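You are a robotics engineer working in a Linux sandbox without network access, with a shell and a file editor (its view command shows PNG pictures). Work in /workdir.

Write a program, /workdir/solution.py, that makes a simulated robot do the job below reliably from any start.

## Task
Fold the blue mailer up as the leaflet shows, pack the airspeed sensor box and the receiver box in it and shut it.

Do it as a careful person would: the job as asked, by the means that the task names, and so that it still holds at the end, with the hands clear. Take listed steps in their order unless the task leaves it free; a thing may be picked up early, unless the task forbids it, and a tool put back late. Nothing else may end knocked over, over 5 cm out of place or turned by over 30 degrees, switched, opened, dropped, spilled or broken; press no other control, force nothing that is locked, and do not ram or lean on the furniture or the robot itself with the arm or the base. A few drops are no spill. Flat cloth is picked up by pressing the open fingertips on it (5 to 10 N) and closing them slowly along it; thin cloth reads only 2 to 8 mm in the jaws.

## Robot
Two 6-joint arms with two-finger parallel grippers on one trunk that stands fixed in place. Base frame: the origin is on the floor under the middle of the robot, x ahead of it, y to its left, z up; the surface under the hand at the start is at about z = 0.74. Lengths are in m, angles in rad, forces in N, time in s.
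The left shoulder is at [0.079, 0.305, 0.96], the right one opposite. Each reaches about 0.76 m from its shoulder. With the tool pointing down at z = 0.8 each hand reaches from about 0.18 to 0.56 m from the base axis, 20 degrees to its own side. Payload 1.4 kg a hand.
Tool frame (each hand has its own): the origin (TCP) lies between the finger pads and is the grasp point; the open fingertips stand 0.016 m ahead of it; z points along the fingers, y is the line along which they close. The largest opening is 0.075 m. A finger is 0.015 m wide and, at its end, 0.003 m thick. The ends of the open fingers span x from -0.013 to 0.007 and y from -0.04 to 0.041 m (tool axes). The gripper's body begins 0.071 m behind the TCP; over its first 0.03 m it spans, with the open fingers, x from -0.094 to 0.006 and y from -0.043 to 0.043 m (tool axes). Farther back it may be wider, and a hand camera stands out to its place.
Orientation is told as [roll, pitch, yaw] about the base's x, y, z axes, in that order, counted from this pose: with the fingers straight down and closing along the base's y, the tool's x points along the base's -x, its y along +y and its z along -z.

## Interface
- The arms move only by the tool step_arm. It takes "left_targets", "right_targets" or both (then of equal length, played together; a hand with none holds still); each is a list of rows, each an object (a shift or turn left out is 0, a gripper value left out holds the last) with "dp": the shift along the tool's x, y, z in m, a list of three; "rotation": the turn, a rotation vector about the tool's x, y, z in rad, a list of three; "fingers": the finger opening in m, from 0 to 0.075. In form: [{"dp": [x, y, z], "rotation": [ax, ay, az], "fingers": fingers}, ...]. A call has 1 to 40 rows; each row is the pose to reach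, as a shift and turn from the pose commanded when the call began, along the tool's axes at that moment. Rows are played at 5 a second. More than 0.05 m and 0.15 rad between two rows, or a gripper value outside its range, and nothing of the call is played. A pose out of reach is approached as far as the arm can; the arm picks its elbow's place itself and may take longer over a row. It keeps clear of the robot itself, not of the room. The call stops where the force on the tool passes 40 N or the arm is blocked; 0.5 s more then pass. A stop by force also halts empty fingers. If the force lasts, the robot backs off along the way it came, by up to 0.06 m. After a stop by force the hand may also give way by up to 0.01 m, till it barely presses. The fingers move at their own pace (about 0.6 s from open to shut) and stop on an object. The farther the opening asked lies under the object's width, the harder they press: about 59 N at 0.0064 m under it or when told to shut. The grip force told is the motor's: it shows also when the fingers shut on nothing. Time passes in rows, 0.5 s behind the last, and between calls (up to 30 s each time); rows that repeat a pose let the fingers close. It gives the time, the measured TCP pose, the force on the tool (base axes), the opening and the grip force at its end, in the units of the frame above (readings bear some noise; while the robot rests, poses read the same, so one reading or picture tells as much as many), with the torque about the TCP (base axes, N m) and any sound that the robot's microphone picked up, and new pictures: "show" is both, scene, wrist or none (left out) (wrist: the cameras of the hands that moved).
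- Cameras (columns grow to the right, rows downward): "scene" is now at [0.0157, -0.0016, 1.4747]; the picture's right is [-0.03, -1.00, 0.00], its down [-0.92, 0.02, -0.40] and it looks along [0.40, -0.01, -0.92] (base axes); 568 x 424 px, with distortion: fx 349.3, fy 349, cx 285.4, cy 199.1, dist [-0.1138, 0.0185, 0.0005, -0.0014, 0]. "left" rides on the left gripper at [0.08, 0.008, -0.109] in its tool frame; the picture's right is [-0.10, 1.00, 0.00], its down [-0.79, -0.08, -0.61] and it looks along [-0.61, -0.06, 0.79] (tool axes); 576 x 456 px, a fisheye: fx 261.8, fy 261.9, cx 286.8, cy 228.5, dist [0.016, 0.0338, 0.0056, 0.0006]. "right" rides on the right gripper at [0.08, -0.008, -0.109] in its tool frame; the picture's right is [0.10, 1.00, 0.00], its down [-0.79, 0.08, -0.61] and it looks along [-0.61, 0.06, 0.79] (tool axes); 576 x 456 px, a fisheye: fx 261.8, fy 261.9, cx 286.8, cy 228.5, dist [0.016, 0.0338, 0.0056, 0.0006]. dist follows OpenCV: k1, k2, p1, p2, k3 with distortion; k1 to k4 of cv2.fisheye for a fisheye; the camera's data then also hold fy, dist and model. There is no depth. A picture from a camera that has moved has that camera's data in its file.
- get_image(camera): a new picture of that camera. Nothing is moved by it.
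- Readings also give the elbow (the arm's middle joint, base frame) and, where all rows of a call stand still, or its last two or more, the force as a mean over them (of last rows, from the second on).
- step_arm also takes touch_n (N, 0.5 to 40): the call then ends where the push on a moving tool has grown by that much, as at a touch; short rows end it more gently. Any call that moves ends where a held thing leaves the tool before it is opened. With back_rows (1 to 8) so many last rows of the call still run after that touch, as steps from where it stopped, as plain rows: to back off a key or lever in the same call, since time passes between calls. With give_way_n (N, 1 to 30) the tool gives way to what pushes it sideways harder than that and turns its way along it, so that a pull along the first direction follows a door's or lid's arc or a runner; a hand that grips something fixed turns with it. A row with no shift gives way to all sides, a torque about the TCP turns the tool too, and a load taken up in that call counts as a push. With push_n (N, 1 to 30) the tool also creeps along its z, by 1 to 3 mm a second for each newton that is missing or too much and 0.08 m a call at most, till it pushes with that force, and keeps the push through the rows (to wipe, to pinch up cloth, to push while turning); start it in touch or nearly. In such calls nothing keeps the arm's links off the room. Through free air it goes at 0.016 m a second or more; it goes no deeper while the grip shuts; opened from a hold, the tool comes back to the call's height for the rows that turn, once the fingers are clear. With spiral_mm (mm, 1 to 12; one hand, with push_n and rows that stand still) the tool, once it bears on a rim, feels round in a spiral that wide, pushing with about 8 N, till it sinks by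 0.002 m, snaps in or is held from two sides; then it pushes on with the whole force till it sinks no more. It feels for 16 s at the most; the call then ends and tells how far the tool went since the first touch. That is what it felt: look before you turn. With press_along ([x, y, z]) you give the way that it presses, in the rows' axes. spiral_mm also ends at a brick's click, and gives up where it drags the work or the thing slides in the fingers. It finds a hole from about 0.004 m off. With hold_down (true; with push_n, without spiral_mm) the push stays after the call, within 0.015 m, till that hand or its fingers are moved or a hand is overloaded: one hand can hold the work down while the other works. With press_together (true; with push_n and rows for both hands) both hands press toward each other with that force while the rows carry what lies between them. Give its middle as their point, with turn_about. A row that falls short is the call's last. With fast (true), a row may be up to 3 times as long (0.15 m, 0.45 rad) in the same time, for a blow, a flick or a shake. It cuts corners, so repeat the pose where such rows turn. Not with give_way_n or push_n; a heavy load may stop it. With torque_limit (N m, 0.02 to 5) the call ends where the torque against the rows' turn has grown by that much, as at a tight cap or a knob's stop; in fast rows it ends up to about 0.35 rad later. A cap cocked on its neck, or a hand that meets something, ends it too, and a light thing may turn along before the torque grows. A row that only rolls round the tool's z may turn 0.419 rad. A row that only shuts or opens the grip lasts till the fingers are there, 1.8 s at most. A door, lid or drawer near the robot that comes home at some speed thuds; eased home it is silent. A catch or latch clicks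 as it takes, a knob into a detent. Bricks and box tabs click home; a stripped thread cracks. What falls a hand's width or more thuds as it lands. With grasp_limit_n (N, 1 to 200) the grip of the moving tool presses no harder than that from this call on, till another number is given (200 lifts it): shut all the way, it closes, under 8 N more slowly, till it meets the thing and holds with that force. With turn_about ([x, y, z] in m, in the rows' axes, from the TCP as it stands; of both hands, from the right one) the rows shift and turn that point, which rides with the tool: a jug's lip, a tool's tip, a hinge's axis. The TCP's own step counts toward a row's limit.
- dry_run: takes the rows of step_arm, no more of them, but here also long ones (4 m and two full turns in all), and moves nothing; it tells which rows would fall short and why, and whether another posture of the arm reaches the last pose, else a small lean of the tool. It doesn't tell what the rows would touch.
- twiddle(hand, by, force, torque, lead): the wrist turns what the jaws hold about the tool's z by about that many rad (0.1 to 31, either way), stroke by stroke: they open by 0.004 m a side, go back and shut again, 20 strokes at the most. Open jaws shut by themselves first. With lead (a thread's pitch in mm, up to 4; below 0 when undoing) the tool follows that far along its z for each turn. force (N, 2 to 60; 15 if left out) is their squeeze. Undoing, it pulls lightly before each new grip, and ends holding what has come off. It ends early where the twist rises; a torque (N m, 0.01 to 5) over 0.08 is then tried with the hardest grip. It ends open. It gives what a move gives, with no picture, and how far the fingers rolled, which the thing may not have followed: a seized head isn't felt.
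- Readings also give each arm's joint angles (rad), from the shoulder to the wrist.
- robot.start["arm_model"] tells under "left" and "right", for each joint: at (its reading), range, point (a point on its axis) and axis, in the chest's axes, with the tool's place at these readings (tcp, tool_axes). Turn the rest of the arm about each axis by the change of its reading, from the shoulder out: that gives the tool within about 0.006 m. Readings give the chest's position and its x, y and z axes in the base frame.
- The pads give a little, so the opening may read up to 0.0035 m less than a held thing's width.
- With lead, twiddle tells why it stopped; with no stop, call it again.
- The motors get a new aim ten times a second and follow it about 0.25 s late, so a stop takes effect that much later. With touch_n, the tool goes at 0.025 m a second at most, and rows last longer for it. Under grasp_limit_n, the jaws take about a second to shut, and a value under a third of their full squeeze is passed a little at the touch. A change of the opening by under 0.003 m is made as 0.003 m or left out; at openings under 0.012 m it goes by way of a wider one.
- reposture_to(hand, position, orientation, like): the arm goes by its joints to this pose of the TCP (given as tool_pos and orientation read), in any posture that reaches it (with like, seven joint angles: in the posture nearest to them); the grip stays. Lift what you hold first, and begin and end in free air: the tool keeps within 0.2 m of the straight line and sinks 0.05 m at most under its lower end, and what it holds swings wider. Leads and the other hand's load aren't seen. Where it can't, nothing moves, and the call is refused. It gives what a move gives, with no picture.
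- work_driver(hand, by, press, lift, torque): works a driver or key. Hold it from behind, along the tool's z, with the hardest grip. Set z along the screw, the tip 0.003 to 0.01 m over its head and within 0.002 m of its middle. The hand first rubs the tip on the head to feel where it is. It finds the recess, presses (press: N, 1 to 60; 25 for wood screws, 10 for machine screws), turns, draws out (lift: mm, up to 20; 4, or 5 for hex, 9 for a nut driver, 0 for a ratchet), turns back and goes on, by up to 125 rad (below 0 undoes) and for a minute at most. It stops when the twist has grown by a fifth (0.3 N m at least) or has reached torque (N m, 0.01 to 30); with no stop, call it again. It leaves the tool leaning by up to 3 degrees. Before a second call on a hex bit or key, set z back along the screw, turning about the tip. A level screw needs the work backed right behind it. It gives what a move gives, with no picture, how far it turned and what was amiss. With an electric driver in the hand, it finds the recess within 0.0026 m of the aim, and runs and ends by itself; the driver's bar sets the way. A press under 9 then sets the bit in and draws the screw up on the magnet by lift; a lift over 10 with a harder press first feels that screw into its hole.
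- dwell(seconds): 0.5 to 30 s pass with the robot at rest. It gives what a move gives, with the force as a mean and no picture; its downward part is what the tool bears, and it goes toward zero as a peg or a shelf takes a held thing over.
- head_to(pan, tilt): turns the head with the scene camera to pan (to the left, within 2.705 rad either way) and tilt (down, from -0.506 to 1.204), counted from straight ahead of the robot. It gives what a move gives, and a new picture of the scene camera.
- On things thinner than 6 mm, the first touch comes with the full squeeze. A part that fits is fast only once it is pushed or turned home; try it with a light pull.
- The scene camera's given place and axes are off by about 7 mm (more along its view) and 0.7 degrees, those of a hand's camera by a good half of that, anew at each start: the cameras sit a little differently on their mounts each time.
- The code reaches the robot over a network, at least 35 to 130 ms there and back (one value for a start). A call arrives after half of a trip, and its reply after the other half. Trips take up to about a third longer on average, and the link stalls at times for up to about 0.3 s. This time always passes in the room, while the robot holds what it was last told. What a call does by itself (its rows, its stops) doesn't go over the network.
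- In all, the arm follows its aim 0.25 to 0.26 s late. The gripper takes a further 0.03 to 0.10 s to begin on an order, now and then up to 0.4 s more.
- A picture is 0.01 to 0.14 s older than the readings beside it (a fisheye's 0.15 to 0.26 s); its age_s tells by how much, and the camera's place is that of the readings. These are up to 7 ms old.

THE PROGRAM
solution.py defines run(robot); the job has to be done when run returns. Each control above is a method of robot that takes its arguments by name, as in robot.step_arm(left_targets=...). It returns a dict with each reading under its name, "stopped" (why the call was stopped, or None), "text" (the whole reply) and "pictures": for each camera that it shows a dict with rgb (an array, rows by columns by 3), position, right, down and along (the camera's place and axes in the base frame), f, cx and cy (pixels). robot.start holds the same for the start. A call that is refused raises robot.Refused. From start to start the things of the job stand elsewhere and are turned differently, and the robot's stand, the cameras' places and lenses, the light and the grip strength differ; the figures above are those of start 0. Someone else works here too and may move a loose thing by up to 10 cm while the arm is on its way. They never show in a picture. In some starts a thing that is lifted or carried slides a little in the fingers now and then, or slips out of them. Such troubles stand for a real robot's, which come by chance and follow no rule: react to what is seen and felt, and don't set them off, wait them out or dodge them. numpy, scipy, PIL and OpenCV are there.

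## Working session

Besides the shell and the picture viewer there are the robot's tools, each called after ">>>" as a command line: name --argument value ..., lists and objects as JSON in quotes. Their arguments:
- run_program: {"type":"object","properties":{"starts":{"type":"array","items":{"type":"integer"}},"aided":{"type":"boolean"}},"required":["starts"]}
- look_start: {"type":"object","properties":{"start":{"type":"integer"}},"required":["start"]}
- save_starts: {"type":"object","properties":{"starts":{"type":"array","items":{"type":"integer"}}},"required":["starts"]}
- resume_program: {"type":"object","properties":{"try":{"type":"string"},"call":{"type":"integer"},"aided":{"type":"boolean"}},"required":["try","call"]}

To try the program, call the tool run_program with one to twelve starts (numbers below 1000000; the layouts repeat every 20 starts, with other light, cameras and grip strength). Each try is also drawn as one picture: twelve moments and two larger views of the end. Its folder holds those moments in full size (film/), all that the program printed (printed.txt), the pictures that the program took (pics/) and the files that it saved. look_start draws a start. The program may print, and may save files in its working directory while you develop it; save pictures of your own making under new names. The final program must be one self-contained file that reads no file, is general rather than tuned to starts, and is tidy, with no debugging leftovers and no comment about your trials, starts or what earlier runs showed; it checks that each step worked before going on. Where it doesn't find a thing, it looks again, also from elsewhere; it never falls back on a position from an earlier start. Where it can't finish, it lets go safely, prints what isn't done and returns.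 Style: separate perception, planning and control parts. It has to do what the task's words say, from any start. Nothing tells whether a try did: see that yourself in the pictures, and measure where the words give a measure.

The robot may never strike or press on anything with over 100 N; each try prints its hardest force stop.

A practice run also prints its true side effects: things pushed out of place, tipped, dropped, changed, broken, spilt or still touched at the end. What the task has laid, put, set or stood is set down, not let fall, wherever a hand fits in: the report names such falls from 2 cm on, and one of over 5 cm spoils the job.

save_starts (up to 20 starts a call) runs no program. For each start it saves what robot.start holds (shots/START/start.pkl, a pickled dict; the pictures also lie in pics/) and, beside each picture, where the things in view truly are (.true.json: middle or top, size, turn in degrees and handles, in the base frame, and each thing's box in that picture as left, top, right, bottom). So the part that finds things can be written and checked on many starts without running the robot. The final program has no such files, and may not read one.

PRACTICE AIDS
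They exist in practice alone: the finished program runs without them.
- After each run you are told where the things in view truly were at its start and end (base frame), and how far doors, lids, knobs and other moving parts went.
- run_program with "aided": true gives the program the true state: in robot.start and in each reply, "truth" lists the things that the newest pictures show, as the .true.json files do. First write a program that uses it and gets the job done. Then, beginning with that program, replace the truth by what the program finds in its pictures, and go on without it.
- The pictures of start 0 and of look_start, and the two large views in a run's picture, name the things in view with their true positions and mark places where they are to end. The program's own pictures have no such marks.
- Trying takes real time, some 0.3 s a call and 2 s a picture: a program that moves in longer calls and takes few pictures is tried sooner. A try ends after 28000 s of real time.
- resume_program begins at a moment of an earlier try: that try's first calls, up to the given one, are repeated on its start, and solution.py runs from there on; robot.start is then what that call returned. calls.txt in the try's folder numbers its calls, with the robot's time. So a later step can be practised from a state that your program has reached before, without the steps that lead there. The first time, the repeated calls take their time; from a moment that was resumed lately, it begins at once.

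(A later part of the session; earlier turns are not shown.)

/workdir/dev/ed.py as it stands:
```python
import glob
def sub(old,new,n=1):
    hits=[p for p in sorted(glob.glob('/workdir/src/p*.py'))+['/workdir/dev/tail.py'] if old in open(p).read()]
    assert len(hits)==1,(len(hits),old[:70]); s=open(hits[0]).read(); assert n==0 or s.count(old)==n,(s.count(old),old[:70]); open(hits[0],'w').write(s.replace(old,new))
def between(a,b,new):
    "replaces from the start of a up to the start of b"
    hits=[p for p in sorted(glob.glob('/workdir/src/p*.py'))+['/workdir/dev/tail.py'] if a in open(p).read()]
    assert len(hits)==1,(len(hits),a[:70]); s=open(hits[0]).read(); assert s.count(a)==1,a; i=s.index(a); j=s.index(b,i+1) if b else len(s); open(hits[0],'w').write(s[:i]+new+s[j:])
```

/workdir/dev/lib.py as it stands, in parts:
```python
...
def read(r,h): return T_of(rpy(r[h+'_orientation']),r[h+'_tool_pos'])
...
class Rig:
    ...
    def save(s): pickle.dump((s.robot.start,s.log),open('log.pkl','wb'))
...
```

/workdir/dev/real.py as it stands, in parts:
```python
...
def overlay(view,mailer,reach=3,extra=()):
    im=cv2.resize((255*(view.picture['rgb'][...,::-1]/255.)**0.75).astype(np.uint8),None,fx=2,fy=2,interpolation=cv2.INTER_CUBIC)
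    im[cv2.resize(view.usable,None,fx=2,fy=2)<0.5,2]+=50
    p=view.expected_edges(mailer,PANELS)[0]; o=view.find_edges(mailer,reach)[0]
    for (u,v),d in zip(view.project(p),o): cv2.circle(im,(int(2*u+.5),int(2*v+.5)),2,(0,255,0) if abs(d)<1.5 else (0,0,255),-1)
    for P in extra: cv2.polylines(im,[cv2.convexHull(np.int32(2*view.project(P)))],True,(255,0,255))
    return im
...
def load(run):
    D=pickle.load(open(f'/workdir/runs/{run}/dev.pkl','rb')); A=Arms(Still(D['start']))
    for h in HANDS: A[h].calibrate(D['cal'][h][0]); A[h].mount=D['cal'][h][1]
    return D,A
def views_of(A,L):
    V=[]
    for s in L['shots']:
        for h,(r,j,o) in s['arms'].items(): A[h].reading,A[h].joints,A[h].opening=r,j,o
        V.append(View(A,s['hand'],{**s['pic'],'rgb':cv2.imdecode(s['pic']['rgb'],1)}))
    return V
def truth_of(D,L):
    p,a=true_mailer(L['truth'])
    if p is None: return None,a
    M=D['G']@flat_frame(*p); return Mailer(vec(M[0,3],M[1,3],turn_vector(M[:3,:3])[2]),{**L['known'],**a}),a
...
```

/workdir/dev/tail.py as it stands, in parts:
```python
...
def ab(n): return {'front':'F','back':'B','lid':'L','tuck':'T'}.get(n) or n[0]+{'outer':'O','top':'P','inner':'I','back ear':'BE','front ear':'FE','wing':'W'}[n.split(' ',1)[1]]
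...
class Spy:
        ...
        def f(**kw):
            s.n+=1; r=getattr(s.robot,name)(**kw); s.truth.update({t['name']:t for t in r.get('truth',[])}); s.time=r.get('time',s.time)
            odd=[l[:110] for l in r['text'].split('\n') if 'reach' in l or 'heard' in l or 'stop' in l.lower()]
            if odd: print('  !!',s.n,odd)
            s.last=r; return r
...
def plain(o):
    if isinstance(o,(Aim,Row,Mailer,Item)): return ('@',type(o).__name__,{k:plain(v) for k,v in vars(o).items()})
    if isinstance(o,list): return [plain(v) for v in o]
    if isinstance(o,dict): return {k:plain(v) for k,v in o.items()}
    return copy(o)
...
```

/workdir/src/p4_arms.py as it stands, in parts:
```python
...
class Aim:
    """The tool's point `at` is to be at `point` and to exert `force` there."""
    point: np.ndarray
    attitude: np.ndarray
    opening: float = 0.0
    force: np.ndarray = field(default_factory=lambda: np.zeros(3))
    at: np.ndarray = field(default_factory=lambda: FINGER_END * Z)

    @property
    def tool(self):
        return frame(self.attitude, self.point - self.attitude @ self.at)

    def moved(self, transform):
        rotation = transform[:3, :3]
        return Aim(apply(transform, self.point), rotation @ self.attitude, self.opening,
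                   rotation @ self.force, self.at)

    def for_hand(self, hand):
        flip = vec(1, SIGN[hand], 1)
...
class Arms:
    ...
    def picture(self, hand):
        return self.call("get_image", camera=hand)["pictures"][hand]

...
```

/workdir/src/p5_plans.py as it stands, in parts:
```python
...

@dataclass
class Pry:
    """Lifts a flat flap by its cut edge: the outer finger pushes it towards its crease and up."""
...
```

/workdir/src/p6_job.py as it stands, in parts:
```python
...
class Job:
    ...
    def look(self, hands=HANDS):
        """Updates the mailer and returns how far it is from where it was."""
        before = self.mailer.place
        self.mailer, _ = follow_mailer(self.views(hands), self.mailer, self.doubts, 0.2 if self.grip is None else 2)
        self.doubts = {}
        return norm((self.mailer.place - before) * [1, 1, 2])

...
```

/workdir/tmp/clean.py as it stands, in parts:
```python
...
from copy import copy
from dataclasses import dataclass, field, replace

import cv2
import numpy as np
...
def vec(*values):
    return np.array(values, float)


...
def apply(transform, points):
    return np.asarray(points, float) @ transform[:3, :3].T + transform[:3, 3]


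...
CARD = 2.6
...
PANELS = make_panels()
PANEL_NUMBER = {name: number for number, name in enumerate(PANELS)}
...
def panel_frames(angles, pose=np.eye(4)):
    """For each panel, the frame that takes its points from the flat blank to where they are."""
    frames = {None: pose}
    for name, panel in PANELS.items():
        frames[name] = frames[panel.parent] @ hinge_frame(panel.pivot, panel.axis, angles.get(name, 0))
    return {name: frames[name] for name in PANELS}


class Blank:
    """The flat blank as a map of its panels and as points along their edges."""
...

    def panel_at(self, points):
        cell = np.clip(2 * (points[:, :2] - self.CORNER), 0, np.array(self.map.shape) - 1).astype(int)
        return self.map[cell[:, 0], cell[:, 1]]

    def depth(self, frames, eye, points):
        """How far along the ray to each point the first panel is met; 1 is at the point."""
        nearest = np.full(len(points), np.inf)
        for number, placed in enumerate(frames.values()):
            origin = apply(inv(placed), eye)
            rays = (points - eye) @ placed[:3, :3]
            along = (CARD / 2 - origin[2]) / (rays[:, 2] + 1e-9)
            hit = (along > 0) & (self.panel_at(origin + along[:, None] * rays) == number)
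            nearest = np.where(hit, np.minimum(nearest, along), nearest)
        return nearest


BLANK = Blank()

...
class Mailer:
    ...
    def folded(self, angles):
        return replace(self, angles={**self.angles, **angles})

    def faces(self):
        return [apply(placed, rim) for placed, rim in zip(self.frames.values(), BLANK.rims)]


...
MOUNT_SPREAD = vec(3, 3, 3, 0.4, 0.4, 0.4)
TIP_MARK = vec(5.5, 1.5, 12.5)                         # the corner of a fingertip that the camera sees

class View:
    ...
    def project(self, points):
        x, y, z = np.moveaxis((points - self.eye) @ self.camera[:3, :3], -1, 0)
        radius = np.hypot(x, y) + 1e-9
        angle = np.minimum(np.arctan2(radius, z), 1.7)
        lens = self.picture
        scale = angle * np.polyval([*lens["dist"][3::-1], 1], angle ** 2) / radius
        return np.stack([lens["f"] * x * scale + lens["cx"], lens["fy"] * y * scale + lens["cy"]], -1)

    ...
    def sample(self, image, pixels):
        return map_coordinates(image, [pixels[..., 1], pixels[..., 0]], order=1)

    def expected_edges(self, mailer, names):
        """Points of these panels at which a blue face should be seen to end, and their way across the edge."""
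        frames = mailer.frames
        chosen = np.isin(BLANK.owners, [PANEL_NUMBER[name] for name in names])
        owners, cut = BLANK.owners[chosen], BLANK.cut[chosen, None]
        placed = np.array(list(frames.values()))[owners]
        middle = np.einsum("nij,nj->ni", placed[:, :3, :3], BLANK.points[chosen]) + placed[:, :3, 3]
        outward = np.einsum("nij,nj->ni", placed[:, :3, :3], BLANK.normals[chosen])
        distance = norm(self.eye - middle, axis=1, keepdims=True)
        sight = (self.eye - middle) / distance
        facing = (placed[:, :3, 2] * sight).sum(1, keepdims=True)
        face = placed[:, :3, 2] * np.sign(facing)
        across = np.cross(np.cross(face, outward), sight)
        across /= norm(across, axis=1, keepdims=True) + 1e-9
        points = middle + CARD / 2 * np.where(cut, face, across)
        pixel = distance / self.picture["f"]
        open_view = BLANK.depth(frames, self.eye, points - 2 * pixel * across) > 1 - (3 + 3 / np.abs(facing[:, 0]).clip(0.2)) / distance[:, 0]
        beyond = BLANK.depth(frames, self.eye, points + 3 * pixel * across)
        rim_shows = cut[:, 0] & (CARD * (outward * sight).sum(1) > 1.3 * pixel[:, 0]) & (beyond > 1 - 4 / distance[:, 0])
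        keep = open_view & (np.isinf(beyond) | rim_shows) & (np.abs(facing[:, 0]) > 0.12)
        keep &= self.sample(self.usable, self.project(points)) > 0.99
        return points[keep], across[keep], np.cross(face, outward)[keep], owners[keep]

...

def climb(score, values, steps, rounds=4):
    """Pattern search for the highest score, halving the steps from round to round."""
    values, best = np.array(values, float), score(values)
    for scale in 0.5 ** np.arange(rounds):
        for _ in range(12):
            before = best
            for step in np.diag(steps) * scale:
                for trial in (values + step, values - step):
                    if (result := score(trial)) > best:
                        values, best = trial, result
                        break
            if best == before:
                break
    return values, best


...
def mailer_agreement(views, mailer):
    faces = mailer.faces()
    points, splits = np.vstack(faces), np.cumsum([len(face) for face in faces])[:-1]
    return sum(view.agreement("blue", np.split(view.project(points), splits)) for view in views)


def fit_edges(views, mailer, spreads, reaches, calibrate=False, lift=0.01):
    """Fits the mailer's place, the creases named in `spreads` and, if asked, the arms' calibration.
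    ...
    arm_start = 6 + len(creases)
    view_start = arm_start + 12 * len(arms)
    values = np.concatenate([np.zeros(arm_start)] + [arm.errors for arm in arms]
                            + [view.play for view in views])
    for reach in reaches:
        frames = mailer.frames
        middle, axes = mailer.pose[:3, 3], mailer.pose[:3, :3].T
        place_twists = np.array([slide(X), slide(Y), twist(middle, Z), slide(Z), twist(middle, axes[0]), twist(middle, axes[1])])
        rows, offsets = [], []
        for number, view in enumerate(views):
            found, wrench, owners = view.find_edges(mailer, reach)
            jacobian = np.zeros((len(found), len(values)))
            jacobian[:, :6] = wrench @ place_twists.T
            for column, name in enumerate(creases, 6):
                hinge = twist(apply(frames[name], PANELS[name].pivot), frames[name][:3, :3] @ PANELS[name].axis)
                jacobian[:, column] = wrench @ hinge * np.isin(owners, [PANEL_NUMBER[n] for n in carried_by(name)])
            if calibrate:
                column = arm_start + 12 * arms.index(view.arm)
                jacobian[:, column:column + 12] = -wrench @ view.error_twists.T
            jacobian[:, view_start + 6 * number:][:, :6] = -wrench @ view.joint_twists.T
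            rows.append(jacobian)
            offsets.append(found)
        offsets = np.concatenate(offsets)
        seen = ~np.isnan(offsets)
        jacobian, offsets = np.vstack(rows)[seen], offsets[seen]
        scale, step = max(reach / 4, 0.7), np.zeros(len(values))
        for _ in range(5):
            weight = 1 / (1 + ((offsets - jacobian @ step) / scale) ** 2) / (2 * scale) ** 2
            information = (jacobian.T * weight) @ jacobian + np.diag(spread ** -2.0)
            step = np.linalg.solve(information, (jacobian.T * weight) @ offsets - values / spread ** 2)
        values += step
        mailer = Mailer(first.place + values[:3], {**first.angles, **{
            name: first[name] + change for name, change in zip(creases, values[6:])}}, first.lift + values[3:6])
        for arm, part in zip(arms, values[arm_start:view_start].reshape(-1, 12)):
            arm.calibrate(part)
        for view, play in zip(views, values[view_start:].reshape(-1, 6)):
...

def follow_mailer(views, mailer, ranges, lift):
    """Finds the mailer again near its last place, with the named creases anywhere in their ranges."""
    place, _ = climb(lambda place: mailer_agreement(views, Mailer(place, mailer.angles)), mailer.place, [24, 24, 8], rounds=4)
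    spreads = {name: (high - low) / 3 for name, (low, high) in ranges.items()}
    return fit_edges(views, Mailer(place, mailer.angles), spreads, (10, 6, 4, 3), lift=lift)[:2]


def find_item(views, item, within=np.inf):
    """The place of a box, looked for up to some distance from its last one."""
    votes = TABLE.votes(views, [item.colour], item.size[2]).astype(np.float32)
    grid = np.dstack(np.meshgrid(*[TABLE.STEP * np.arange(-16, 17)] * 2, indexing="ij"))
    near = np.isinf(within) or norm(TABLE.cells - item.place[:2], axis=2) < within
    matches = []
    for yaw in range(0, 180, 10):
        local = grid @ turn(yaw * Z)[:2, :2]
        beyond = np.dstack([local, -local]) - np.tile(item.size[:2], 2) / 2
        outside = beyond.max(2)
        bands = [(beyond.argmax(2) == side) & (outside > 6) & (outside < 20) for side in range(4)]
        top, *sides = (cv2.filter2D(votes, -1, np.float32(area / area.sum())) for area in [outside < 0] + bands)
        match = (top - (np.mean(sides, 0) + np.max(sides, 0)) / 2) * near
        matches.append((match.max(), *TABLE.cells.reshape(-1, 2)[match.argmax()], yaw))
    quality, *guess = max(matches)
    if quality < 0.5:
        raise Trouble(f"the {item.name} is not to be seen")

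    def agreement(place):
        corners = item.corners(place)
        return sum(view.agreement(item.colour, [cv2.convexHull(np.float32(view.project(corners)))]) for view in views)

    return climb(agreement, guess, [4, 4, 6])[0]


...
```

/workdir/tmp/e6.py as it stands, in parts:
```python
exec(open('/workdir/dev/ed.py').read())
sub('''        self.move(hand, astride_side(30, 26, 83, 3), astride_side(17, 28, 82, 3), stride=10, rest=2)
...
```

View /workdir/tmp/a.png

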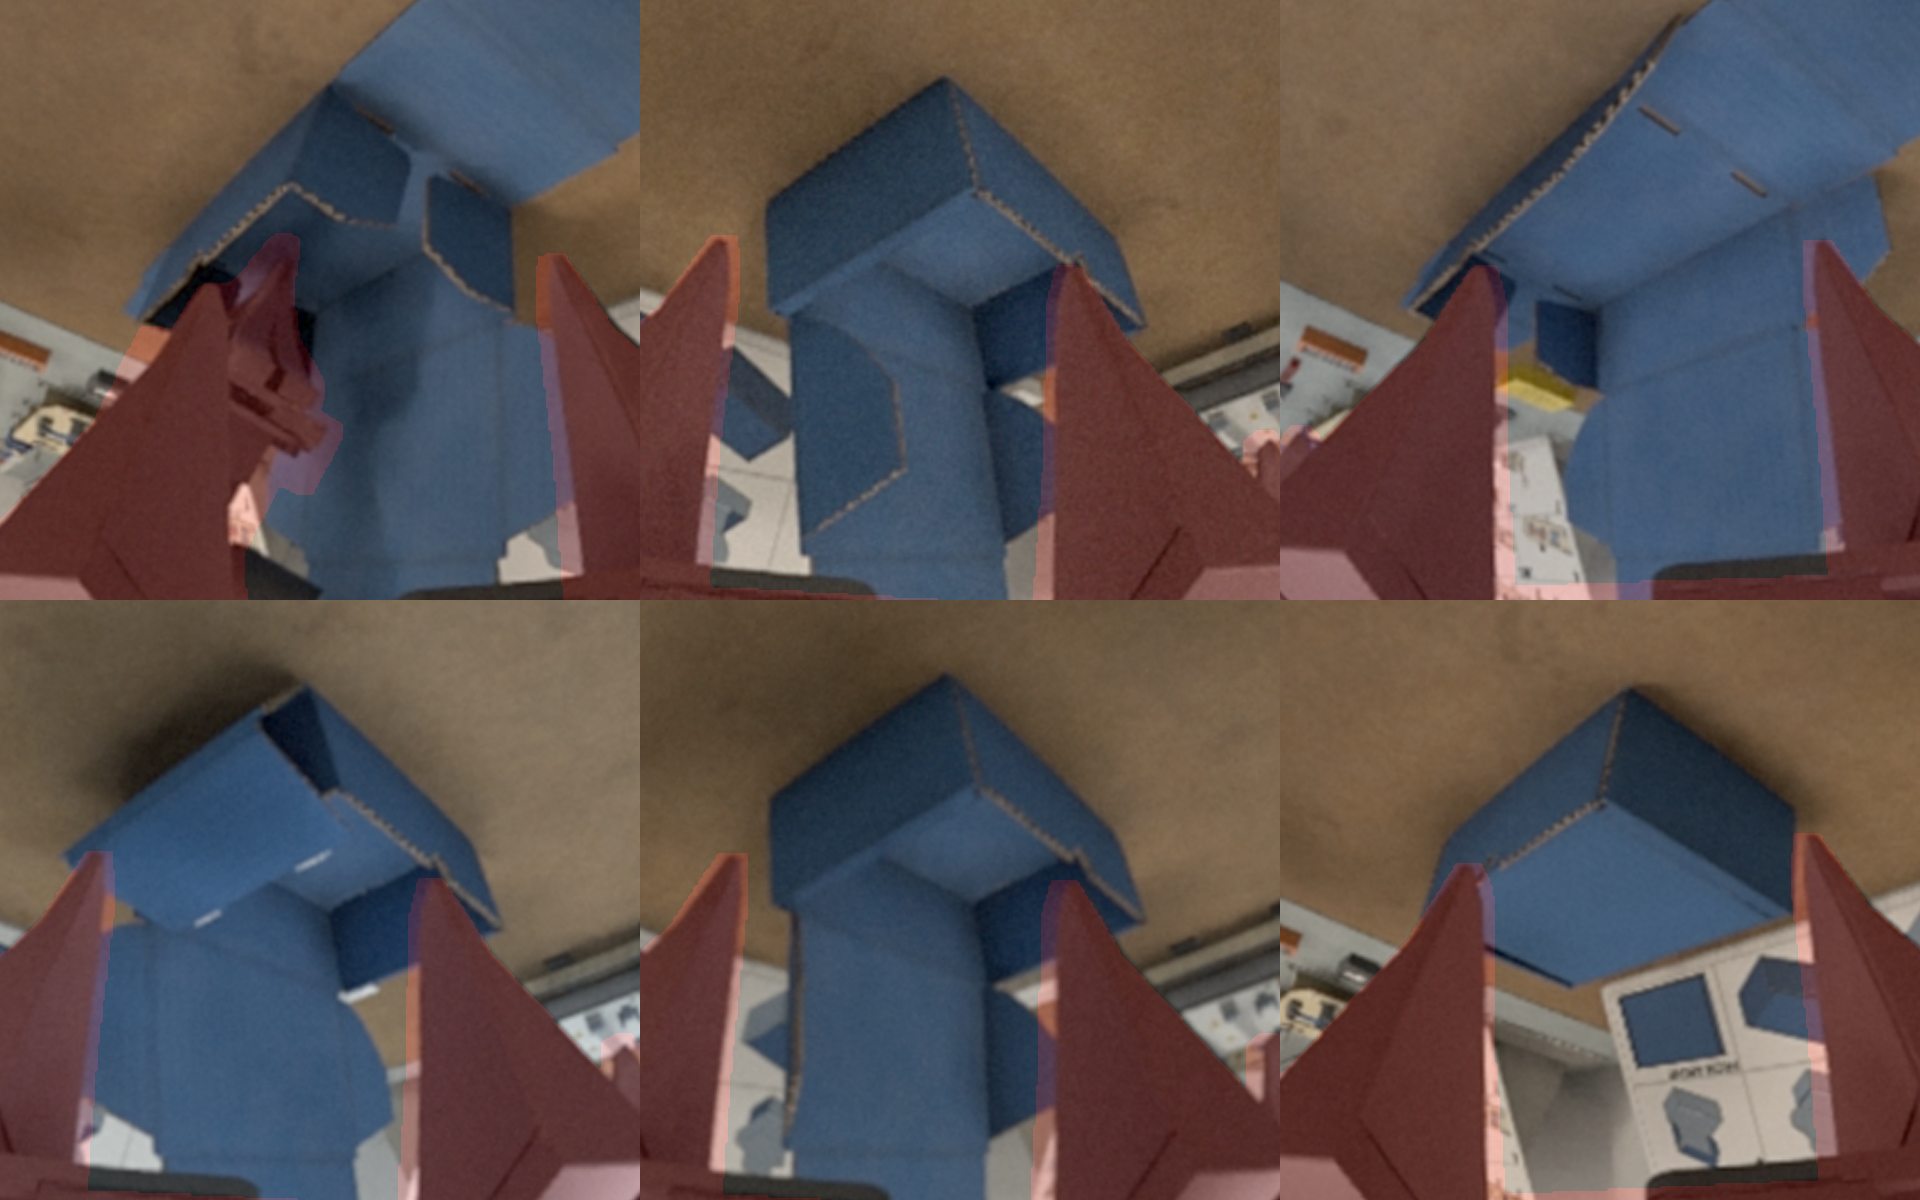

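```bash
cd /workdir && cp -r src tmp/src_087 && cat > tmp/e7.py <<'E'
exec(open('/workdir/dev/ed.py').read())
between('''    def panel_at(self, points):''','''BLANK = Blank()''','''    def panel_at(self, points):
        cell = np.clip(2 * (points[..., :2] - self.CORNER), 0, np.array(self.map.shape) - 1).astype(int)
        return self.map[cell[..., 0], cell[..., 1]]

    def first_met(self, frames, eye, points):
        """How far along the ray to each point (1 is at the point) a panel is met, and which one."""
        origins = (eye - frames[:, None, :3, 3]) @ frames[:, :3, :3]
        rays = (points - eye) @ frames[:, :3, :3]
        along = (CARD / 2 - origins[..., 2]) / (rays[..., 2] + 1e-9)
        hit = (along > 0) & (self.panel_at(origins + along[..., None] * rays) == np.arange(len(frames))[:, None])
        along = np.where(hit, along, np.inf)
        return along.min(0), along.argmin(0)


''')
sub('''    def faces(self):
''','''    def edges(self):
        """Points along the panels' edges, the way out of the panel at each and the panel's normal."""
        placed = np.array(list(self.frames.values()))[BLANK.owners]
        points, outward = (np.einsum("nij,nj->ni", placed[:, :3, :3], each) for each in (BLANK.points, BLANK.normals))
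        return points + placed[:, :3, 3], outward, placed[:, :3, 2]

    def faces(self):
''')
sub('''    @property
    def frames(self):
        return panel_frames(self.angles, self.pose @''','''    @cached_property
    def frames(self):
        return panel_frames(self.angles, self.pose @''')
sub('''from dataclasses import dataclass, field, replace
''','''from dataclasses import dataclass, field, replace
from functools import cached_property
''')
sub('''@dataclass
class Mailer:''','''@dataclass(frozen=True)
class Mailer:''')
sub("{k:plain(v) for k,v in vars(o).items()})","{k:plain(v) for k,v in vars(o).items() if k!='frames'})")
between('''    def expected_edges(self, mailer, names):''','''def climb(''','''    def expected_edges(self, mailer):
        """The points of the panels' edges that should show, their ways across and along the edge, their
        panels, and whether more blue lies beyond them, so that only the shade changes."""
        middle, outward, normal = mailer.edges()
        inside = self.sample(self.usable, self.project(middle)) > 0.99
        middle, outward, normal, owners, cut = (each[inside] for each in (middle, outward, normal, BLANK.owners, BLANK.cut))
        distance = norm(self.eye - middle, axis=1)
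        sight, pixel = (self.eye - middle) / distance[:, None], distance / self.picture["f"]
        facing = (normal * sight).sum(1)
        face = normal * np.sign(facing)[:, None]
        along = np.cross(face, outward)
        across = np.cross(along, sight)
        across /= norm(across, axis=1, keepdims=True) + 1e-9
        points = middle + CARD / 2 * np.where(cut[:, None], face, across)
        frames = np.array(list(mailer.frames.values()))
        before, _ = BLANK.first_met(frames, self.eye, points - 2 * pixel[:, None] * across)
        beyond, neighbour = BLANK.first_met(frames, self.eye, points + 3 * pixel[:, None] * across)
        free = (before > 1 - (3 + 3 / np.abs(facing).clip(0.2)) / distance) & (np.abs(facing) > 0.12)
        free &= beyond > 1 - np.where(cut, 4, 12) / distance
        shaded = np.isfinite(beyond) & ~(cut & (CARD * (outward * sight).sum(1) > 1.3 * pixel))
        keep = free & (~shaded | (np.abs((frames[neighbour, :3, 2] * normal).sum(1)) < 0.87))
        points = np.where((shaded & ~cut)[:, None], middle, points)
        return [each[keep] for each in (points, across, along, owners, shaded)]

    def find_edges(self, mailer, reach):
        """For each expected edge point: how many pixels beyond it the nearest real edge lies (NaN for none),
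        how it moves with a twist of its panel, that panel, and whether it is a mere change of shade."""
        points, across, along, owners, shaded = self.expected_edges(mailer)
        pixels = self.project(points)
        slope = np.stack([self.project(points + 0.1 * axis) - pixels for axis in (X, Y, Z)], -1) / 0.1
        tangent = np.einsum("nij,nj->ni", slope, along)
        tangent /= norm(tangent, axis=1, keepdims=True) + 1e-9
        normal = tangent[:, ::-1] * [1, -1]
        normal *= np.sign(np.einsum("ni,nij,nj->n", normal, slope, across))[:, None]
        steps = np.arange(-reach - 3.0, reach + 3.5)
        lines = pixels[:, None] + steps[:, None] * normal[:, None]
        contrast = np.mean([self.sample(self.contrast, lines + way * tangent[:, None]) for way in (-1.5, 0, 1.5)], 0)
        blue, usable = self.sample(self.blueness, lines), self.sample(self.usable, lines)
        fall = contrast[:, :-2] - contrast[:, 2:]
        fall = np.where(shaded[:, None], np.abs(fall), fall)
        before, here, after = fall[:, 1:-3], fall[:, 2:-2], fall[:, 3:-1]
        inner, outer = blue[:, 1:-5], np.minimum(blue[:, 4:-2], blue[:, 5:-1])
        clear = np.where(shaded[:, None], here > SHADE * np.maximum(contrast[:, 1:-5], contrast[:, 5:-1]) + 1.5, outer < RIM * inner)
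        found = (here >= before) & (here > after) & (inner > 0.15) & clear & (usable[:, 6:] > 0.99)
        where = np.where(found, steps[3:-3] + 0.5 * (after - before) / np.maximum(2 * here - before - after, 1e-6), np.inf)
        offsets = where[np.arange(len(where)), np.abs(where).argmin(1)] if len(where) else np.zeros(0)
        gradient = np.einsum("ni,nij->nj", normal, slope)
        return np.where(np.isfinite(offsets), offsets, np.nan), np.hstack([np.cross(points, gradient), gradient]), owners, shaded


''')
sub('''TIP_MARK = vec(5.5''','''SHADE, RIM = 0.13, 0.55
TIP_MARK = vec(5.5''')
sub('''        rows, offsets = [], []
''','''        rows, offsets, trust = [], [], []
''')
sub('''            found, wrench, owners = view.find_edges(mailer, reach)
''','''            found, wrench, owners, shaded = view.find_edges(mailer, reach)
''')
sub('''            offsets.append(found)
''','''            offsets.append(found)
            trust.append(np.where(shaded, 0.3, 1))
''')
sub('''        jacobian, offsets = np.vstack(rows)[seen], offsets[seen]
''','''        jacobian, offsets, trust = np.vstack(rows)[seen], offsets[seen], np.concatenate(trust)[seen]
''')
sub('''weight = 1 / (1 + ((offsets''','''weight = trust / (1 + ((offsets''')
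between('''def follow_mailer(''','''def find_item(''','''def likeness(views, mailer):
    """How well the views bear the mailer out, by its edges and its colour."""
    edges = 0
    for view in views:
        offsets, _, _, shaded = view.find_edges(mailer, 3)
        edges += (np.nan_to_num(1 - (offsets / 4) ** 2) - np.where(shaded, 0.3, 0.45)).sum()
    return edges + mailer_agreement(views, mailer) / 25


def follow_mailer(views, mailer, ranges, lift):
    """Finds the mailer again near its last place, with the named creases anywhere in their ranges."""
    spreads = {name: min((high - low) / 3, 15) for name, (low, high) in ranges.items()}
    for _ in range(3):
        angles = mailer.angles
        place, _ = climb(lambda place: mailer_agreement(views, Mailer(place, angles)), mailer.place, [24, 24, 8])
        fits = [fit_edges(views, Mailer(start, angles), spreads, (10, 6, 4), lift=lift)[0] for start in (mailer.place, place)]
        mailer = fitted = max(fits, key=lambda each: likeness(views, each))
        for name in sorted(ranges, key=PANEL_NUMBER.get):
            others = [mailer.folded({name: angle}) for angle in np.arange(*ranges[name], 4.0) if abs(angle - mailer[name]) > 5]
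            mailer = max([mailer] + others, key=lambda each: likeness(views, each) + 4 * (each is mailer))
        if mailer is fitted:
            break
    return fit_edges(views, mailer, spreads, (4, 3), lift=lift)


''')
sub("self.mailer, _ = follow_mailer","self.mailer, *_ = follow_mailer")
E
python tmp/e7.py && sed -i 's/expected_edges(mailer,PANELS)/expected_edges(mailer)/' dev/real.py && cat > dev/ev.py <<'E'
# python dev/ev.py pattern [step-substring] : one-step evaluation of follow_mailer on logged looks
import os; os.environ['OMP_NUM_THREADS']='1'; os.environ['OPENBLAS_NUM_THREADS']='1'
exec(open('/workdir/dev/real.py').read()); cv2.setNumThreads(1)
for a in sys.argv[3:]: exec(a)
from multiprocessing import Pool
def one(f):
    run=f.split('/')[-2]; D,A=load(run); R=[]
    for L in D['looks']:
        if 'result' not in L or (len(sys.argv)>2 and not re.search(sys.argv[2],L['step'])): continue
        T,seen=truth_of(D,L)
        if T is None: continue
        V=views_of(A,L); t0=time.process_time(); lift=2 if L['step']=='tilt_floor' or (L['step']=='fold_back_wall' and not L['doubts']) else .2
        m,share,sd=follow_mailer(V,Mailer(*L['prior']),L['doubts'],lift)
        R.append(dict(run=run,n=L['n'],step=L['step'],hands=''.join(v.arm.hand[0] for v in V),e=m.place-T.place,ang={k:(m[k],seen.get(k),sd[k]) for k in L['doubts']},share=share,t=time.process_time()-t0,tilt=L['truth']['blue mailer']['tilt']))
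    return R
F=[f for p in sys.argv[1].split(',') for f in sorted(glob.glob(f'/workdir/runs/{p}*/dev.pkl'))]
with Pool(2) as P: R=sum(P.map(one,F,1),[])
pickle.dump(R,open('/workdir/tmp/ev.pkl','wb'))
np.set_printoptions(precision=1)
G={}
for r in R: G.setdefault((r['step'],r['hands'],bool(r['ang'])),[]).append(r)
for k,g in G.items():
    E=np.array([r['e'] for r in g]); ok=norm(E*[1,1,2],axis=1)<12; E=E[ok] if ok.any() else E; a={}
    for r in g:
        for n,(m,t,s) in r['ang'].items():
            if t is not None and abs(m-t)<10: a.setdefault(ab(n),[]).append(m-t)
    print(f"{k[0][:15]:15} {k[1]:2} n{len(g):2} t{np.mean([r['t'] for r in g]):.1f} sh{np.median([r['share'] for r in g]):.2f}/{min(r['share'] for r in g):.2f}",E.mean(0),E.std(0),' '.join(f'{n}{np.mean(v):+.0f}~{np.std(v):.1f}' for n,v in a.items()))
for r in R:
    bad=' '.join(f'{ab(n)}={m:.0f}/{t:.0f}~{s:.0f}' for n,(m,t,s) in r['ang'].items() if t is not None and abs(m-t)>=10)
    if bad or norm(r['e']*[1,1,2])>8: print(r['run'],r['n'],r['step'],r['hands'],r['e'],bad,f"sh{r['share']:.2f}",f"tilt{r['tilt']}" if r['tilt'] else '')
E
time python dev/ev.py 084,086,087
```

```text
arrange         lr n23 t0.1 sh0.92/0.88 [-0.1 -0.3  0.1] [0.4 0.9 0.1] 
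pry_wing        r  n11 t0.1 sh0.85/0.83 [-0.8  2.3 -0. ] [0.5 0.6 0.2] 
pry_wing        l  n11 t0.0 sh0.89/0.88 [ 0.8 -0.6 -0.1] [0.9 0.8 0.1] 
pry_wing        lr n11 t0.1 sh0.83/0.77 [-2.   1.7 -0.2] [0.5 1.3 0.1] lW+2~0.6
raise_back_wall r  n11 t0.1 sh0.84/0.81 [-1.4  0.6 -0.1] [1.  0.8 0.3] 
raise_back_wall l  n11 t0.0 sh0.90/0.89 [ 1.  -1.9  0.1] [0.8 0.4 0.2] 
tilt_floor      r  n22 t0.1 sh0.57/0.48 [-0.8  0.3 -0.2] [1.1 2.8 0.2] B-1~0.8 L+1~1.0 lW-0~0.4 F-1~0.9
tilt_floor      r  n11 t0.1 sh0.66/0.60 [ 0.2  1.1 -0.4] [0.5 1.1 0.2] 
fold_back_wall  r  n11 t0.1 sh0.53/0.50 [-1.7 -2.4 -0.1] [0.6 0.8 0.1] 
fold_back_wall  lr n11 t0.3 sh0.53/0.51 [-2.4 -0.1 -0.1] [0.5 0.6 0.1] B-1~0.6 lW+1~0.4
fold_front_wall l  n11 t0.1 sh0.48/0.44 [-0.2 -1.2 -0.3] [1.8 1.7 0.2] 
fold_front_wall lr n11 t0.3 sh0.62/0.59 [-2.1 -0.1 -0.1] [0.5 0.6 0.1] F-1~0.3 B+0~0.6
fold_ears right l  n11 t0.1 sh0.49/0.46 [-2.5 -1.5 -0.1] [1.1 1.  0.1] 
fold_ears right lr n11 t1.0 sh0.62/0.60 [-3.   0.4  0. ] [0.3 0.6 0.1] B-1~0.6 F+1~1.4 rBE-1~0.3 rFE-2~1.9
fold_ears left  r  n11 t0.1 sh0.63/0.56 [-0.8  1.3 -0. ] [1.1 0.9 0.2] 
fold_ears left  lr n11 t0.5 sh0.62/0.55 [-3.5  0.7 -0.1] [0.5 0.9 0.2] B+0~0.2 F+0~0.2 lBE-1~0.4 lFE-1~1.6
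pry_side left   l  n11 t0.1 sh0.63/0.59 [-1.8  0.1 -0. ] [0.5 0.9 0.2] 
pry_side left   lr n11 t0.2 sh0.59/0.51 [-3.4  0.9 -0.3] [0.6 0.8 0.2] lI-6~1.2 lP+6~0.9
roll_side left  lr n10 t1.9 sh0.65/0.61 [-0.9 -1.  -0.3] [0.5 0.4 0.2] lO-0~0.4 F-1~0.5 B+0~0.7 lBE+1~1.3 lFE-1~0.3 lP-6~3.5 lI+0~0.0
pry_side right  l  n10 t0.1 sh0.45/0.41 [-2.1 -1.7 -0.2] [1.3 1.2 0.2] 
pry_side right  r  n10 t0.1 sh0.58/0.49 [-2.4 -0.7 -0.2] [0.8 0.7 0.2] 
pry_side right  lr n10 t0.2 sh0.49/0.42 [-4.7  0.4  0.4] [1.1 0.7 0.2] rI-3~3.1 rP+4~2.4
roll_side right lr n 8 t2.1 sh0.60/0.56 [-0.  -0.1 -0.1] [0.5 0.6 0.1] rO-0~0.3 F-1~0.5 B-0~0.5 rBE+2~2.4 rFE+1~1.1 rP-4~0.5 rI-3~3.8
fold_wing left  r  n 8 t0.1 sh0.44/0.40 [-0.6  1.3 -0.1] [1.2 0.6 0.3] 
fold_wing left  lr n 8 t0.4 sh0.53/0.50 [-1.6 -1.1 -0.2] [0.3 0.4 0.2] lW-2~1.2 L+0~0.4
fold_wing right l  n 8 t0.1 sh0.51/0.32 [-0.8 -0.7  0.1] [0.8 0.7 0.2] 
fold_wing right lr n 8 t0.4 sh0.52/0.47 [-1.8  0.3 -0. ] [0.5 0.5 0.2] rW-3~1.4 L-0~0.3
pack white      lr n 8 t0.1 sh0.55/0.50 [-1.3  0.7  0. ] [0.5 1.3 0.1] 
pack yellow     lr n 8 t0.1 sh0.56/0.51 [-0.9 -0.1 -0.1] [0.3 0.5 0.1] 
fold_tuck       lr n 8 t0.4 sh0.54/0.48 [ 0.4 -0.  -0. ] [0.7 0.8 0.3] T-2~2.5 L+3~1.4
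shut            lr n 7 t0.7 sh0.66/0.07 [ 0.1 -0.2 -0.1] [0.8 0.6 0.3] rW-2~2.2 L+1~4.5 T-1~1.8 lW-1~0.9
084_start0 218 roll_side left lr [-1.  -1.1 -0.4] lP=13/50~11 lI=104/64~10 sh0.64 
084_start0 257 roll_side right lr [ 0.7 -0.2  0.1] rP=67/81~7 rI=62/99~8 sh0.60 
084_start10 227 roll_side left lr [-1.6 -0.7 -0.2] lP=2/46~4 lI=106/66~5 sh0.66 
084_start10 266 roll_side right lr [-0.5  0.9  0.1] rP=65/80~7 rI=23/100~7 sh0.64 
084_start3 218 roll_side left lr [-0.2 -0.9 -0.3] lP=70/80~7 lI=60/99~9 sh0.66 
084_start3 266 roll_side right lr [ 0.8 -0.9 -0.2] rP=8/53~11 rI=109/63~10 sh0.60 
086_start11 215 roll_side left lr [-1.  -0.6 -0.4] lP=68/80~6 lI=67/100~9 sh0.68 
086_start14 309 shut lr [0.6 0.8 0.1] T=86/97~0 sh0.74 
086_start5 220 roll_side left lr [-1.3 -1.5 -0.2] lI=117/100~7 lBE=79/90~2 sh0.62 
086_start5 254 roll_side right lr [-0.5 -0.8 -0.1] rP=65/80~7 sh0.62 
086_start8 209 roll_side left lr [-0.7 -1.4 -0.7] lI=58/100~9 sh0.63 
087_start15 215 roll_side left lr [-0.6 -0.5  0. ] lI=57/99~9 sh0.65 
087_start15 249 roll_side right lr [ 0.  -0.5  0. ] rP=71/81~7 rI=62/98~9 sh0.59 
087_start17 210 roll_side left lr [-1.8 -0.8 -0.3] lI=22/99~10 sh0.61 
087_start17 245 roll_side right lr [-0.7  0.5 -0.1] rP=64/80~9 rI=19/99~14 sh0.56 
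087_start17 315 shut lr [38.  23.1 55.8] L=60/-1~1 rW=96/54~7 sh0.07 tilt3
087_start8 210 roll_side left lr [-0.7 -1.7 -0.5] lI=60/99~9 sh0.66 
087_start8 244 roll_side right lr [-0.2 -0.2 -0.3] rI=71/99~11 sh0.56 
real	0m54.772s
user	1m38.946s
sys	0m0.390s
```

```bash
cd /workdir && cat > tmp/z.py <<'E'
exec(open('/workdir/dev/real.py').read())
step=sys.argv[1]; acc={}
for run in '084_start0 084_start3 084_start5 086_start11 086_start14 086_start8 087_start15 087_start17 087_start8'.split():
    D,A=load(run)
    L=[L for L in D['looks'] if L['step']==step and L['doubts']][-1]; T=truth_of(D,L)[0]
    for v in views_of(A,L):
        p,across,along,own,sh=v.expected_edges(T); o,w,_,_=v.find_edges(T,8)
        for pi,ai,oi,wi,ow,s in zip(p,across,o,w,own,sh):
            n=list(PANELS)[ow]; q=apply(inv(T.frames[n]),pi); d=ai@T.frames[n][:3,:3]
            al=along[0]; key=(v.arm.hand[0],n,bool(s),tuple(np.sign(np.round(1.0*BLANK.normals[np.argmin(norm(BLANK.points-q,axis=1)+100*(BLANK.owners!=ow))][:2])).astype(int).tolist()))
            acc.setdefault(key,[]).append((oi,oi/norm(wi[3:]),*(wi[3:]/norm(wi[3:]))))
for k,a in sorted(acc.items()):
    a=np.array(a)
    if len(a)>45: print(k,len(a)//9,f'found{np.mean(~np.isnan(a[:,0])):.2f} mm{np.nanmedian(a[:,1]):+.1f}',a[:,2:].mean(0).round(1))
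E
python tmp/z.py fold_front_wall
```

```text
('l', 'back', True, (-1, 0)) 36 found0.06 mm+9.8 [-0.7 -0.  -0.7]
('l', 'floor', False, (-1, 0)) 22 found0.98 mm-0.2 [-0.9 -0.  -0.4]
('l', 'floor', True, (1, 0)) 36 found0.05 mm-2.0 [0.7 0.  0.7]
('l', 'front', False, (-1, 0)) 12 found1.00 mm-1.0 [0.9 0.  0.5]
('l', 'front', False, (1, 0)) 36 found0.98 mm-0.3 [-0.9 -0.  -0.4]
('l', 'front', True, (-1, 0)) 18 found0.94 mm-1.5 [0.9 0.  0.5]
('l', 'left back ear', False, (0, 1)) 8 found0.94 mm+0.6 [ 0.5  0.9 -0.1]
('l', 'left back ear', True, (-1, 0)) 10 found0.29 mm+1.5 [-0.7  0.  -0.7]
('l', 'left front ear', False, (0, 1)) 7 found0.64 mm-1.0 [0.9 0.4 0.1]
('l', 'left front ear', False, (1, 0)) 10 found0.97 mm+0.3 [-0.9 -0.1 -0.3]
('l', 'left inner', False, (-1, 0)) 12 found1.00 mm+1.0 [-0.9  0.  -0.4]
('l', 'left inner', False, (0, 1)) 20 found0.89 mm+0.7 [-0.   1.  -0.2]
('l', 'left inner', False, (1, 0)) 12 found0.99 mm+0.5 [0.7 0.  0.7]
('l', 'left outer', True, (1, 0)) 6 found0.24 mm-0.1 [0.7 0.  0.7]
('l', 'right back ear', False, (0, -1)) 8 found0.97 mm+0.4 [-0.9 -0.5  0.1]
('l', 'right back ear', True, (-1, 0)) 10 found0.10 mm+2.1 [-0.7 -0.  -0.7]
('l', 'right front ear', False, (0, -1)) 8 found0.97 mm+0.4 [-1.  -0.2 -0.1]
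('l', 'right front ear', False, (1, 0)) 10 found0.96 mm+0.2 [-0.9  0.  -0.5]
('l', 'right inner', False, (1, 0)) 7 found1.00 mm+0.3 [ 0.7 -0.   0.7]
('l', 'right wing', False, (-1, -1)) 7 found0.95 mm-0.8 [-0.9 -0.4 -0.3]
('l', 'right wing', False, (0, -1)) 8 found0.90 mm-0.1 [-0.9 -0.5  0. ]
('l', 'right wing', False, (1, 0)) 11 found0.96 mm+0.5 [-0.3 -0.3  0.9]
('r', 'back', True, (-1, 0)) 36 found0.05 mm+9.4 [-0.7 -0.  -0.7]
('r', 'floor', False, (-1, 0)) 25 found0.99 mm-0.4 [-0.9 -0.  -0.4]
('r', 'floor', True, (1, 0)) 36 found0.01 mm-2.0 [0.7 0.  0.7]
('r', 'front', False, (-1, 0)) 13 found1.00 mm-1.1 [0.9 0.  0.5]
('r', 'front', False, (1, 0)) 36 found1.00 mm-0.6 [-0.9 -0.  -0.4]
('r', 'front', True, (-1, 0)) 18 found0.97 mm-1.5 [0.9 0.  0.5]
('r', 'left back ear', False, (0, 1)) 8 found1.00 mm-1.7 [-0.9  0.5  0.1]
('r', 'left back ear', True, (-1, 0)) 10 found0.26 mm+0.5 [-0.7  0.  -0.7]
('r', 'left front ear', False, (0, 1)) 8 found0.94 mm-0.2 [-1.   0.1 -0.1]
('r', 'left front ear', False, (1, 0)) 10 found0.99 mm-0.5 [-0.9 -0.1 -0.5]
('r', 'left inner', False, (0, 1)) 5 found0.67 mm-0.7 [-0.   0.4  0.9]
('r', 'left wing', False, (-1, 1)) 7 found1.00 mm-1.7 [-0.9  0.4 -0.3]
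('r', 'left wing', False, (0, 1)) 9 found0.93 mm-1.5 [-0.9  0.5  0. ]
('r', 'left wing', False, (1, 0)) 11 found0.97 mm-1.1 [-0.3  0.3  0.9]
('r', 'right back ear', False, (0, -1)) 8 found0.97 mm+1.6 [ 0.5 -0.9 -0.1]
('r', 'right back ear', True, (-1, 0)) 10 found0.22 mm-0.2 [-0.7 -0.  -0.7]
('r', 'right front ear', False, (0, -1)) 7 found0.78 mm-0.5 [ 0.9 -0.5  0.1]
('r', 'right front ear', False, (1, 0)) 10 found1.00 mm+0.3 [-0.9  0.1 -0.3]
('r', 'right inner', False, (-1, 0)) 12 found1.00 mm+1.3 [-0.9 -0.1 -0.4]
('r', 'right inner', False, (0, -1)) 20 found0.87 mm+1.8 [ 0.  -1.  -0.2]
('r', 'right inner', False, (1, 0)) 12 found1.00 mm+0.2 [ 0.7 -0.   0.7]
('r', 'right outer', True, (1, 0)) 6 found0.19 mm-0.3 [0.7 0.  0.7]
('r', 'right wing', False, (1, 0)) 5 found0.98 mm-0.9 [ 0.4 -0.3  0.8]
```

```bash
cd /workdir && cat > tmp/z.py <<'E'
exec(open('/workdir/dev/real.py').read())
rows=[]
for run in '084_start0 084_start3 084_start5 086_start11 086_start14 086_start8 087_start15 087_start17 087_start8'.split():
    D,A=load(run)
    for L in D['looks']:
        T=truth_of(D,L)[0]
        if 'result' not in L or T is None or L['truth']['blue mailer']['tilt'] or L['step'] in('tilt_floor','shut'): continue
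        V=views_of(A,L); T=fit_edges(V,T,{k:1 for k in T.angles},(5,3))[0]
        for v in V:
            p,across,along,own,sh=v.expected_edges(T); o,w,_,_=v.find_edges(T,4); F=np.array(list(T.frames.values()))
            q=np.einsum('nji,nj->ni',F[own,:3,:3],p-F[own,:3,3]); idx=(norm(BLANK.points[None]-q[:,None],axis=2)+100*(BLANK.owners[None]!=own[:,None])).argmin(1)
            mid,out,nor=[e[idx] for e in T.edges()]; d=norm(v.eye-mid,axis=1); sight=(v.eye-mid)/d[:,None]; ppm=norm(w[:,3:],axis=1)
            bey,nb=BLANK.first_met(F,v.eye,p+3*(d/262)[:,None]*across); face=nor*np.sign((nor*sight).sum(1))[:,None]
            probe=np.einsum('nij,nj->ni',F[nb,:3,:3],np.array([np.r_[x.outline.mean(0),1.3] for x in PANELS.values()])[nb])+F[nb,:3,3]
            rows.append(np.c_[o,ppm,BLANK.cut[idx],np.isfinite(bey),CARD*(out*sight).sum(1)*ppm,((probe-mid)*face).sum(1)>0,own,BLANK.normals[idx,:2],sh,p[:,2]])
R=np.vstack(rows); np.save('tmp/R.npy',R)
o,ppm,cut,blue,w,conc=R[:,:6].T
def rep(n,m):
    if m.sum()>100: print(f'{n:28} n{m.sum():6} found{np.mean(np.abs(o[m])<2.5):.2f} px{np.nanmedian(o[m]):+.2f} sd{np.nanstd(o[m]):.2f}')
for b in (0,1):
    for lo,hi in ((-9,-1.5),(-1.5,0),(0,.7),(.7,1.3),(1.3,2),(2,3),(3,5),(5,20)): rep(f'cut blue{b} w{lo}..{hi}',(cut==1)&(blue==b)&(w>lo)&(w<=hi))
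    for c in (0,1): rep(f'crease blue{b} concave{c}',(cut==0)&(blue==b)&(conc==c))
for k,n in enumerate(PANELS):
    if 'right' in n: continue
    ks=[k]+([PANEL_NUMBER[n.replace('left','right')]] if 'left' in n else []); m=np.isin(R[:,6],ks)&(cut==1)&(blue==0); s=''
    for nm,mm in (('-x',R[:,7]<-.9),('+x',R[:,7]>.9),('y',np.abs(R[:,8])>.9),('d',(np.abs(R[:,7:9])<.9).all(1))):
        if (m&mm).sum()>50: s+=f' {nm}{np.nanmedian((o/ppm)[m&mm]):+.2f}'
    print(n,s)
E
python tmp/z.py
```

```text
cut blue0 w-9..-1.5          n  8581 found0.86 px+0.04 sd0.82
cut blue0 w-1.5..0           n 18856 found0.91 px+0.01 sd0.72
cut blue0 w0..0.7            n  7027 found0.82 px+0.15 sd1.00
cut blue0 w0.7..1.3          n  5855 found0.87 px+0.13 sd0.85
cut blue0 w1.3..2            n  2448 found0.79 px-0.01 sd0.91
cut blue0 w2..3              n  1564 found0.80 px-0.05 sd0.99
cut blue0 w3..5              n  1229 found0.74 px-0.05 sd1.26
cut blue0 w5..20             n   120 found0.79 px-0.49 sd1.17
crease blue0 concave0        n 15073 found0.86 px-0.07 sd1.04
crease blue0 concave1        n  8012 found0.78 px-0.05 sd1.23
cut blue1 w-9..-1.5          n  2286 found0.38 px-0.13 sd1.61
cut blue1 w-1.5..0           n  7890 found0.33 px+0.73 sd1.80
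cut blue1 w0..0.7            n  1153 found0.44 px+0.16 sd1.73
cut blue1 w0.7..1.3          n  4608 found0.77 px-0.24 sd1.15
cut blue1 w1.3..2            n  3459 found0.79 px-0.15 sd0.56
cut blue1 w2..3              n   946 found0.75 px+0.10 sd0.89
cut blue1 w3..5              n   733 found0.51 px-0.10 sd1.07
cut blue1 w5..20             n   184 found0.71 px-0.00 sd1.46
crease blue1 concave0        n 10208 found0.40 px-0.04 sd1.61
crease blue1 concave1        n 20798 found0.14 px+0.08 sd1.78
floor  -x+1.07 +x+0.76
front  -x-0.02 y-0.10 d-0.31
back  +x+1.07 y+1.34
lid  +x+0.81 y+0.44
tuck  +x-0.13 y+0.01 d-0.27
left back ear  -x+4.23 +x+0.05 y+0.29 d-0.12
left front ear  -x+0.31 +x+0.13 y+0.12 d-0.25
left outer  -x+0.48 +x+0.45 y+0.48
left top  -x+0.33 +x+0.50
left inner  -x+0.17 +x+0.22 y+0.13
left wing  -x-0.31 +x-0.24 y+0.10 d-0.35
```

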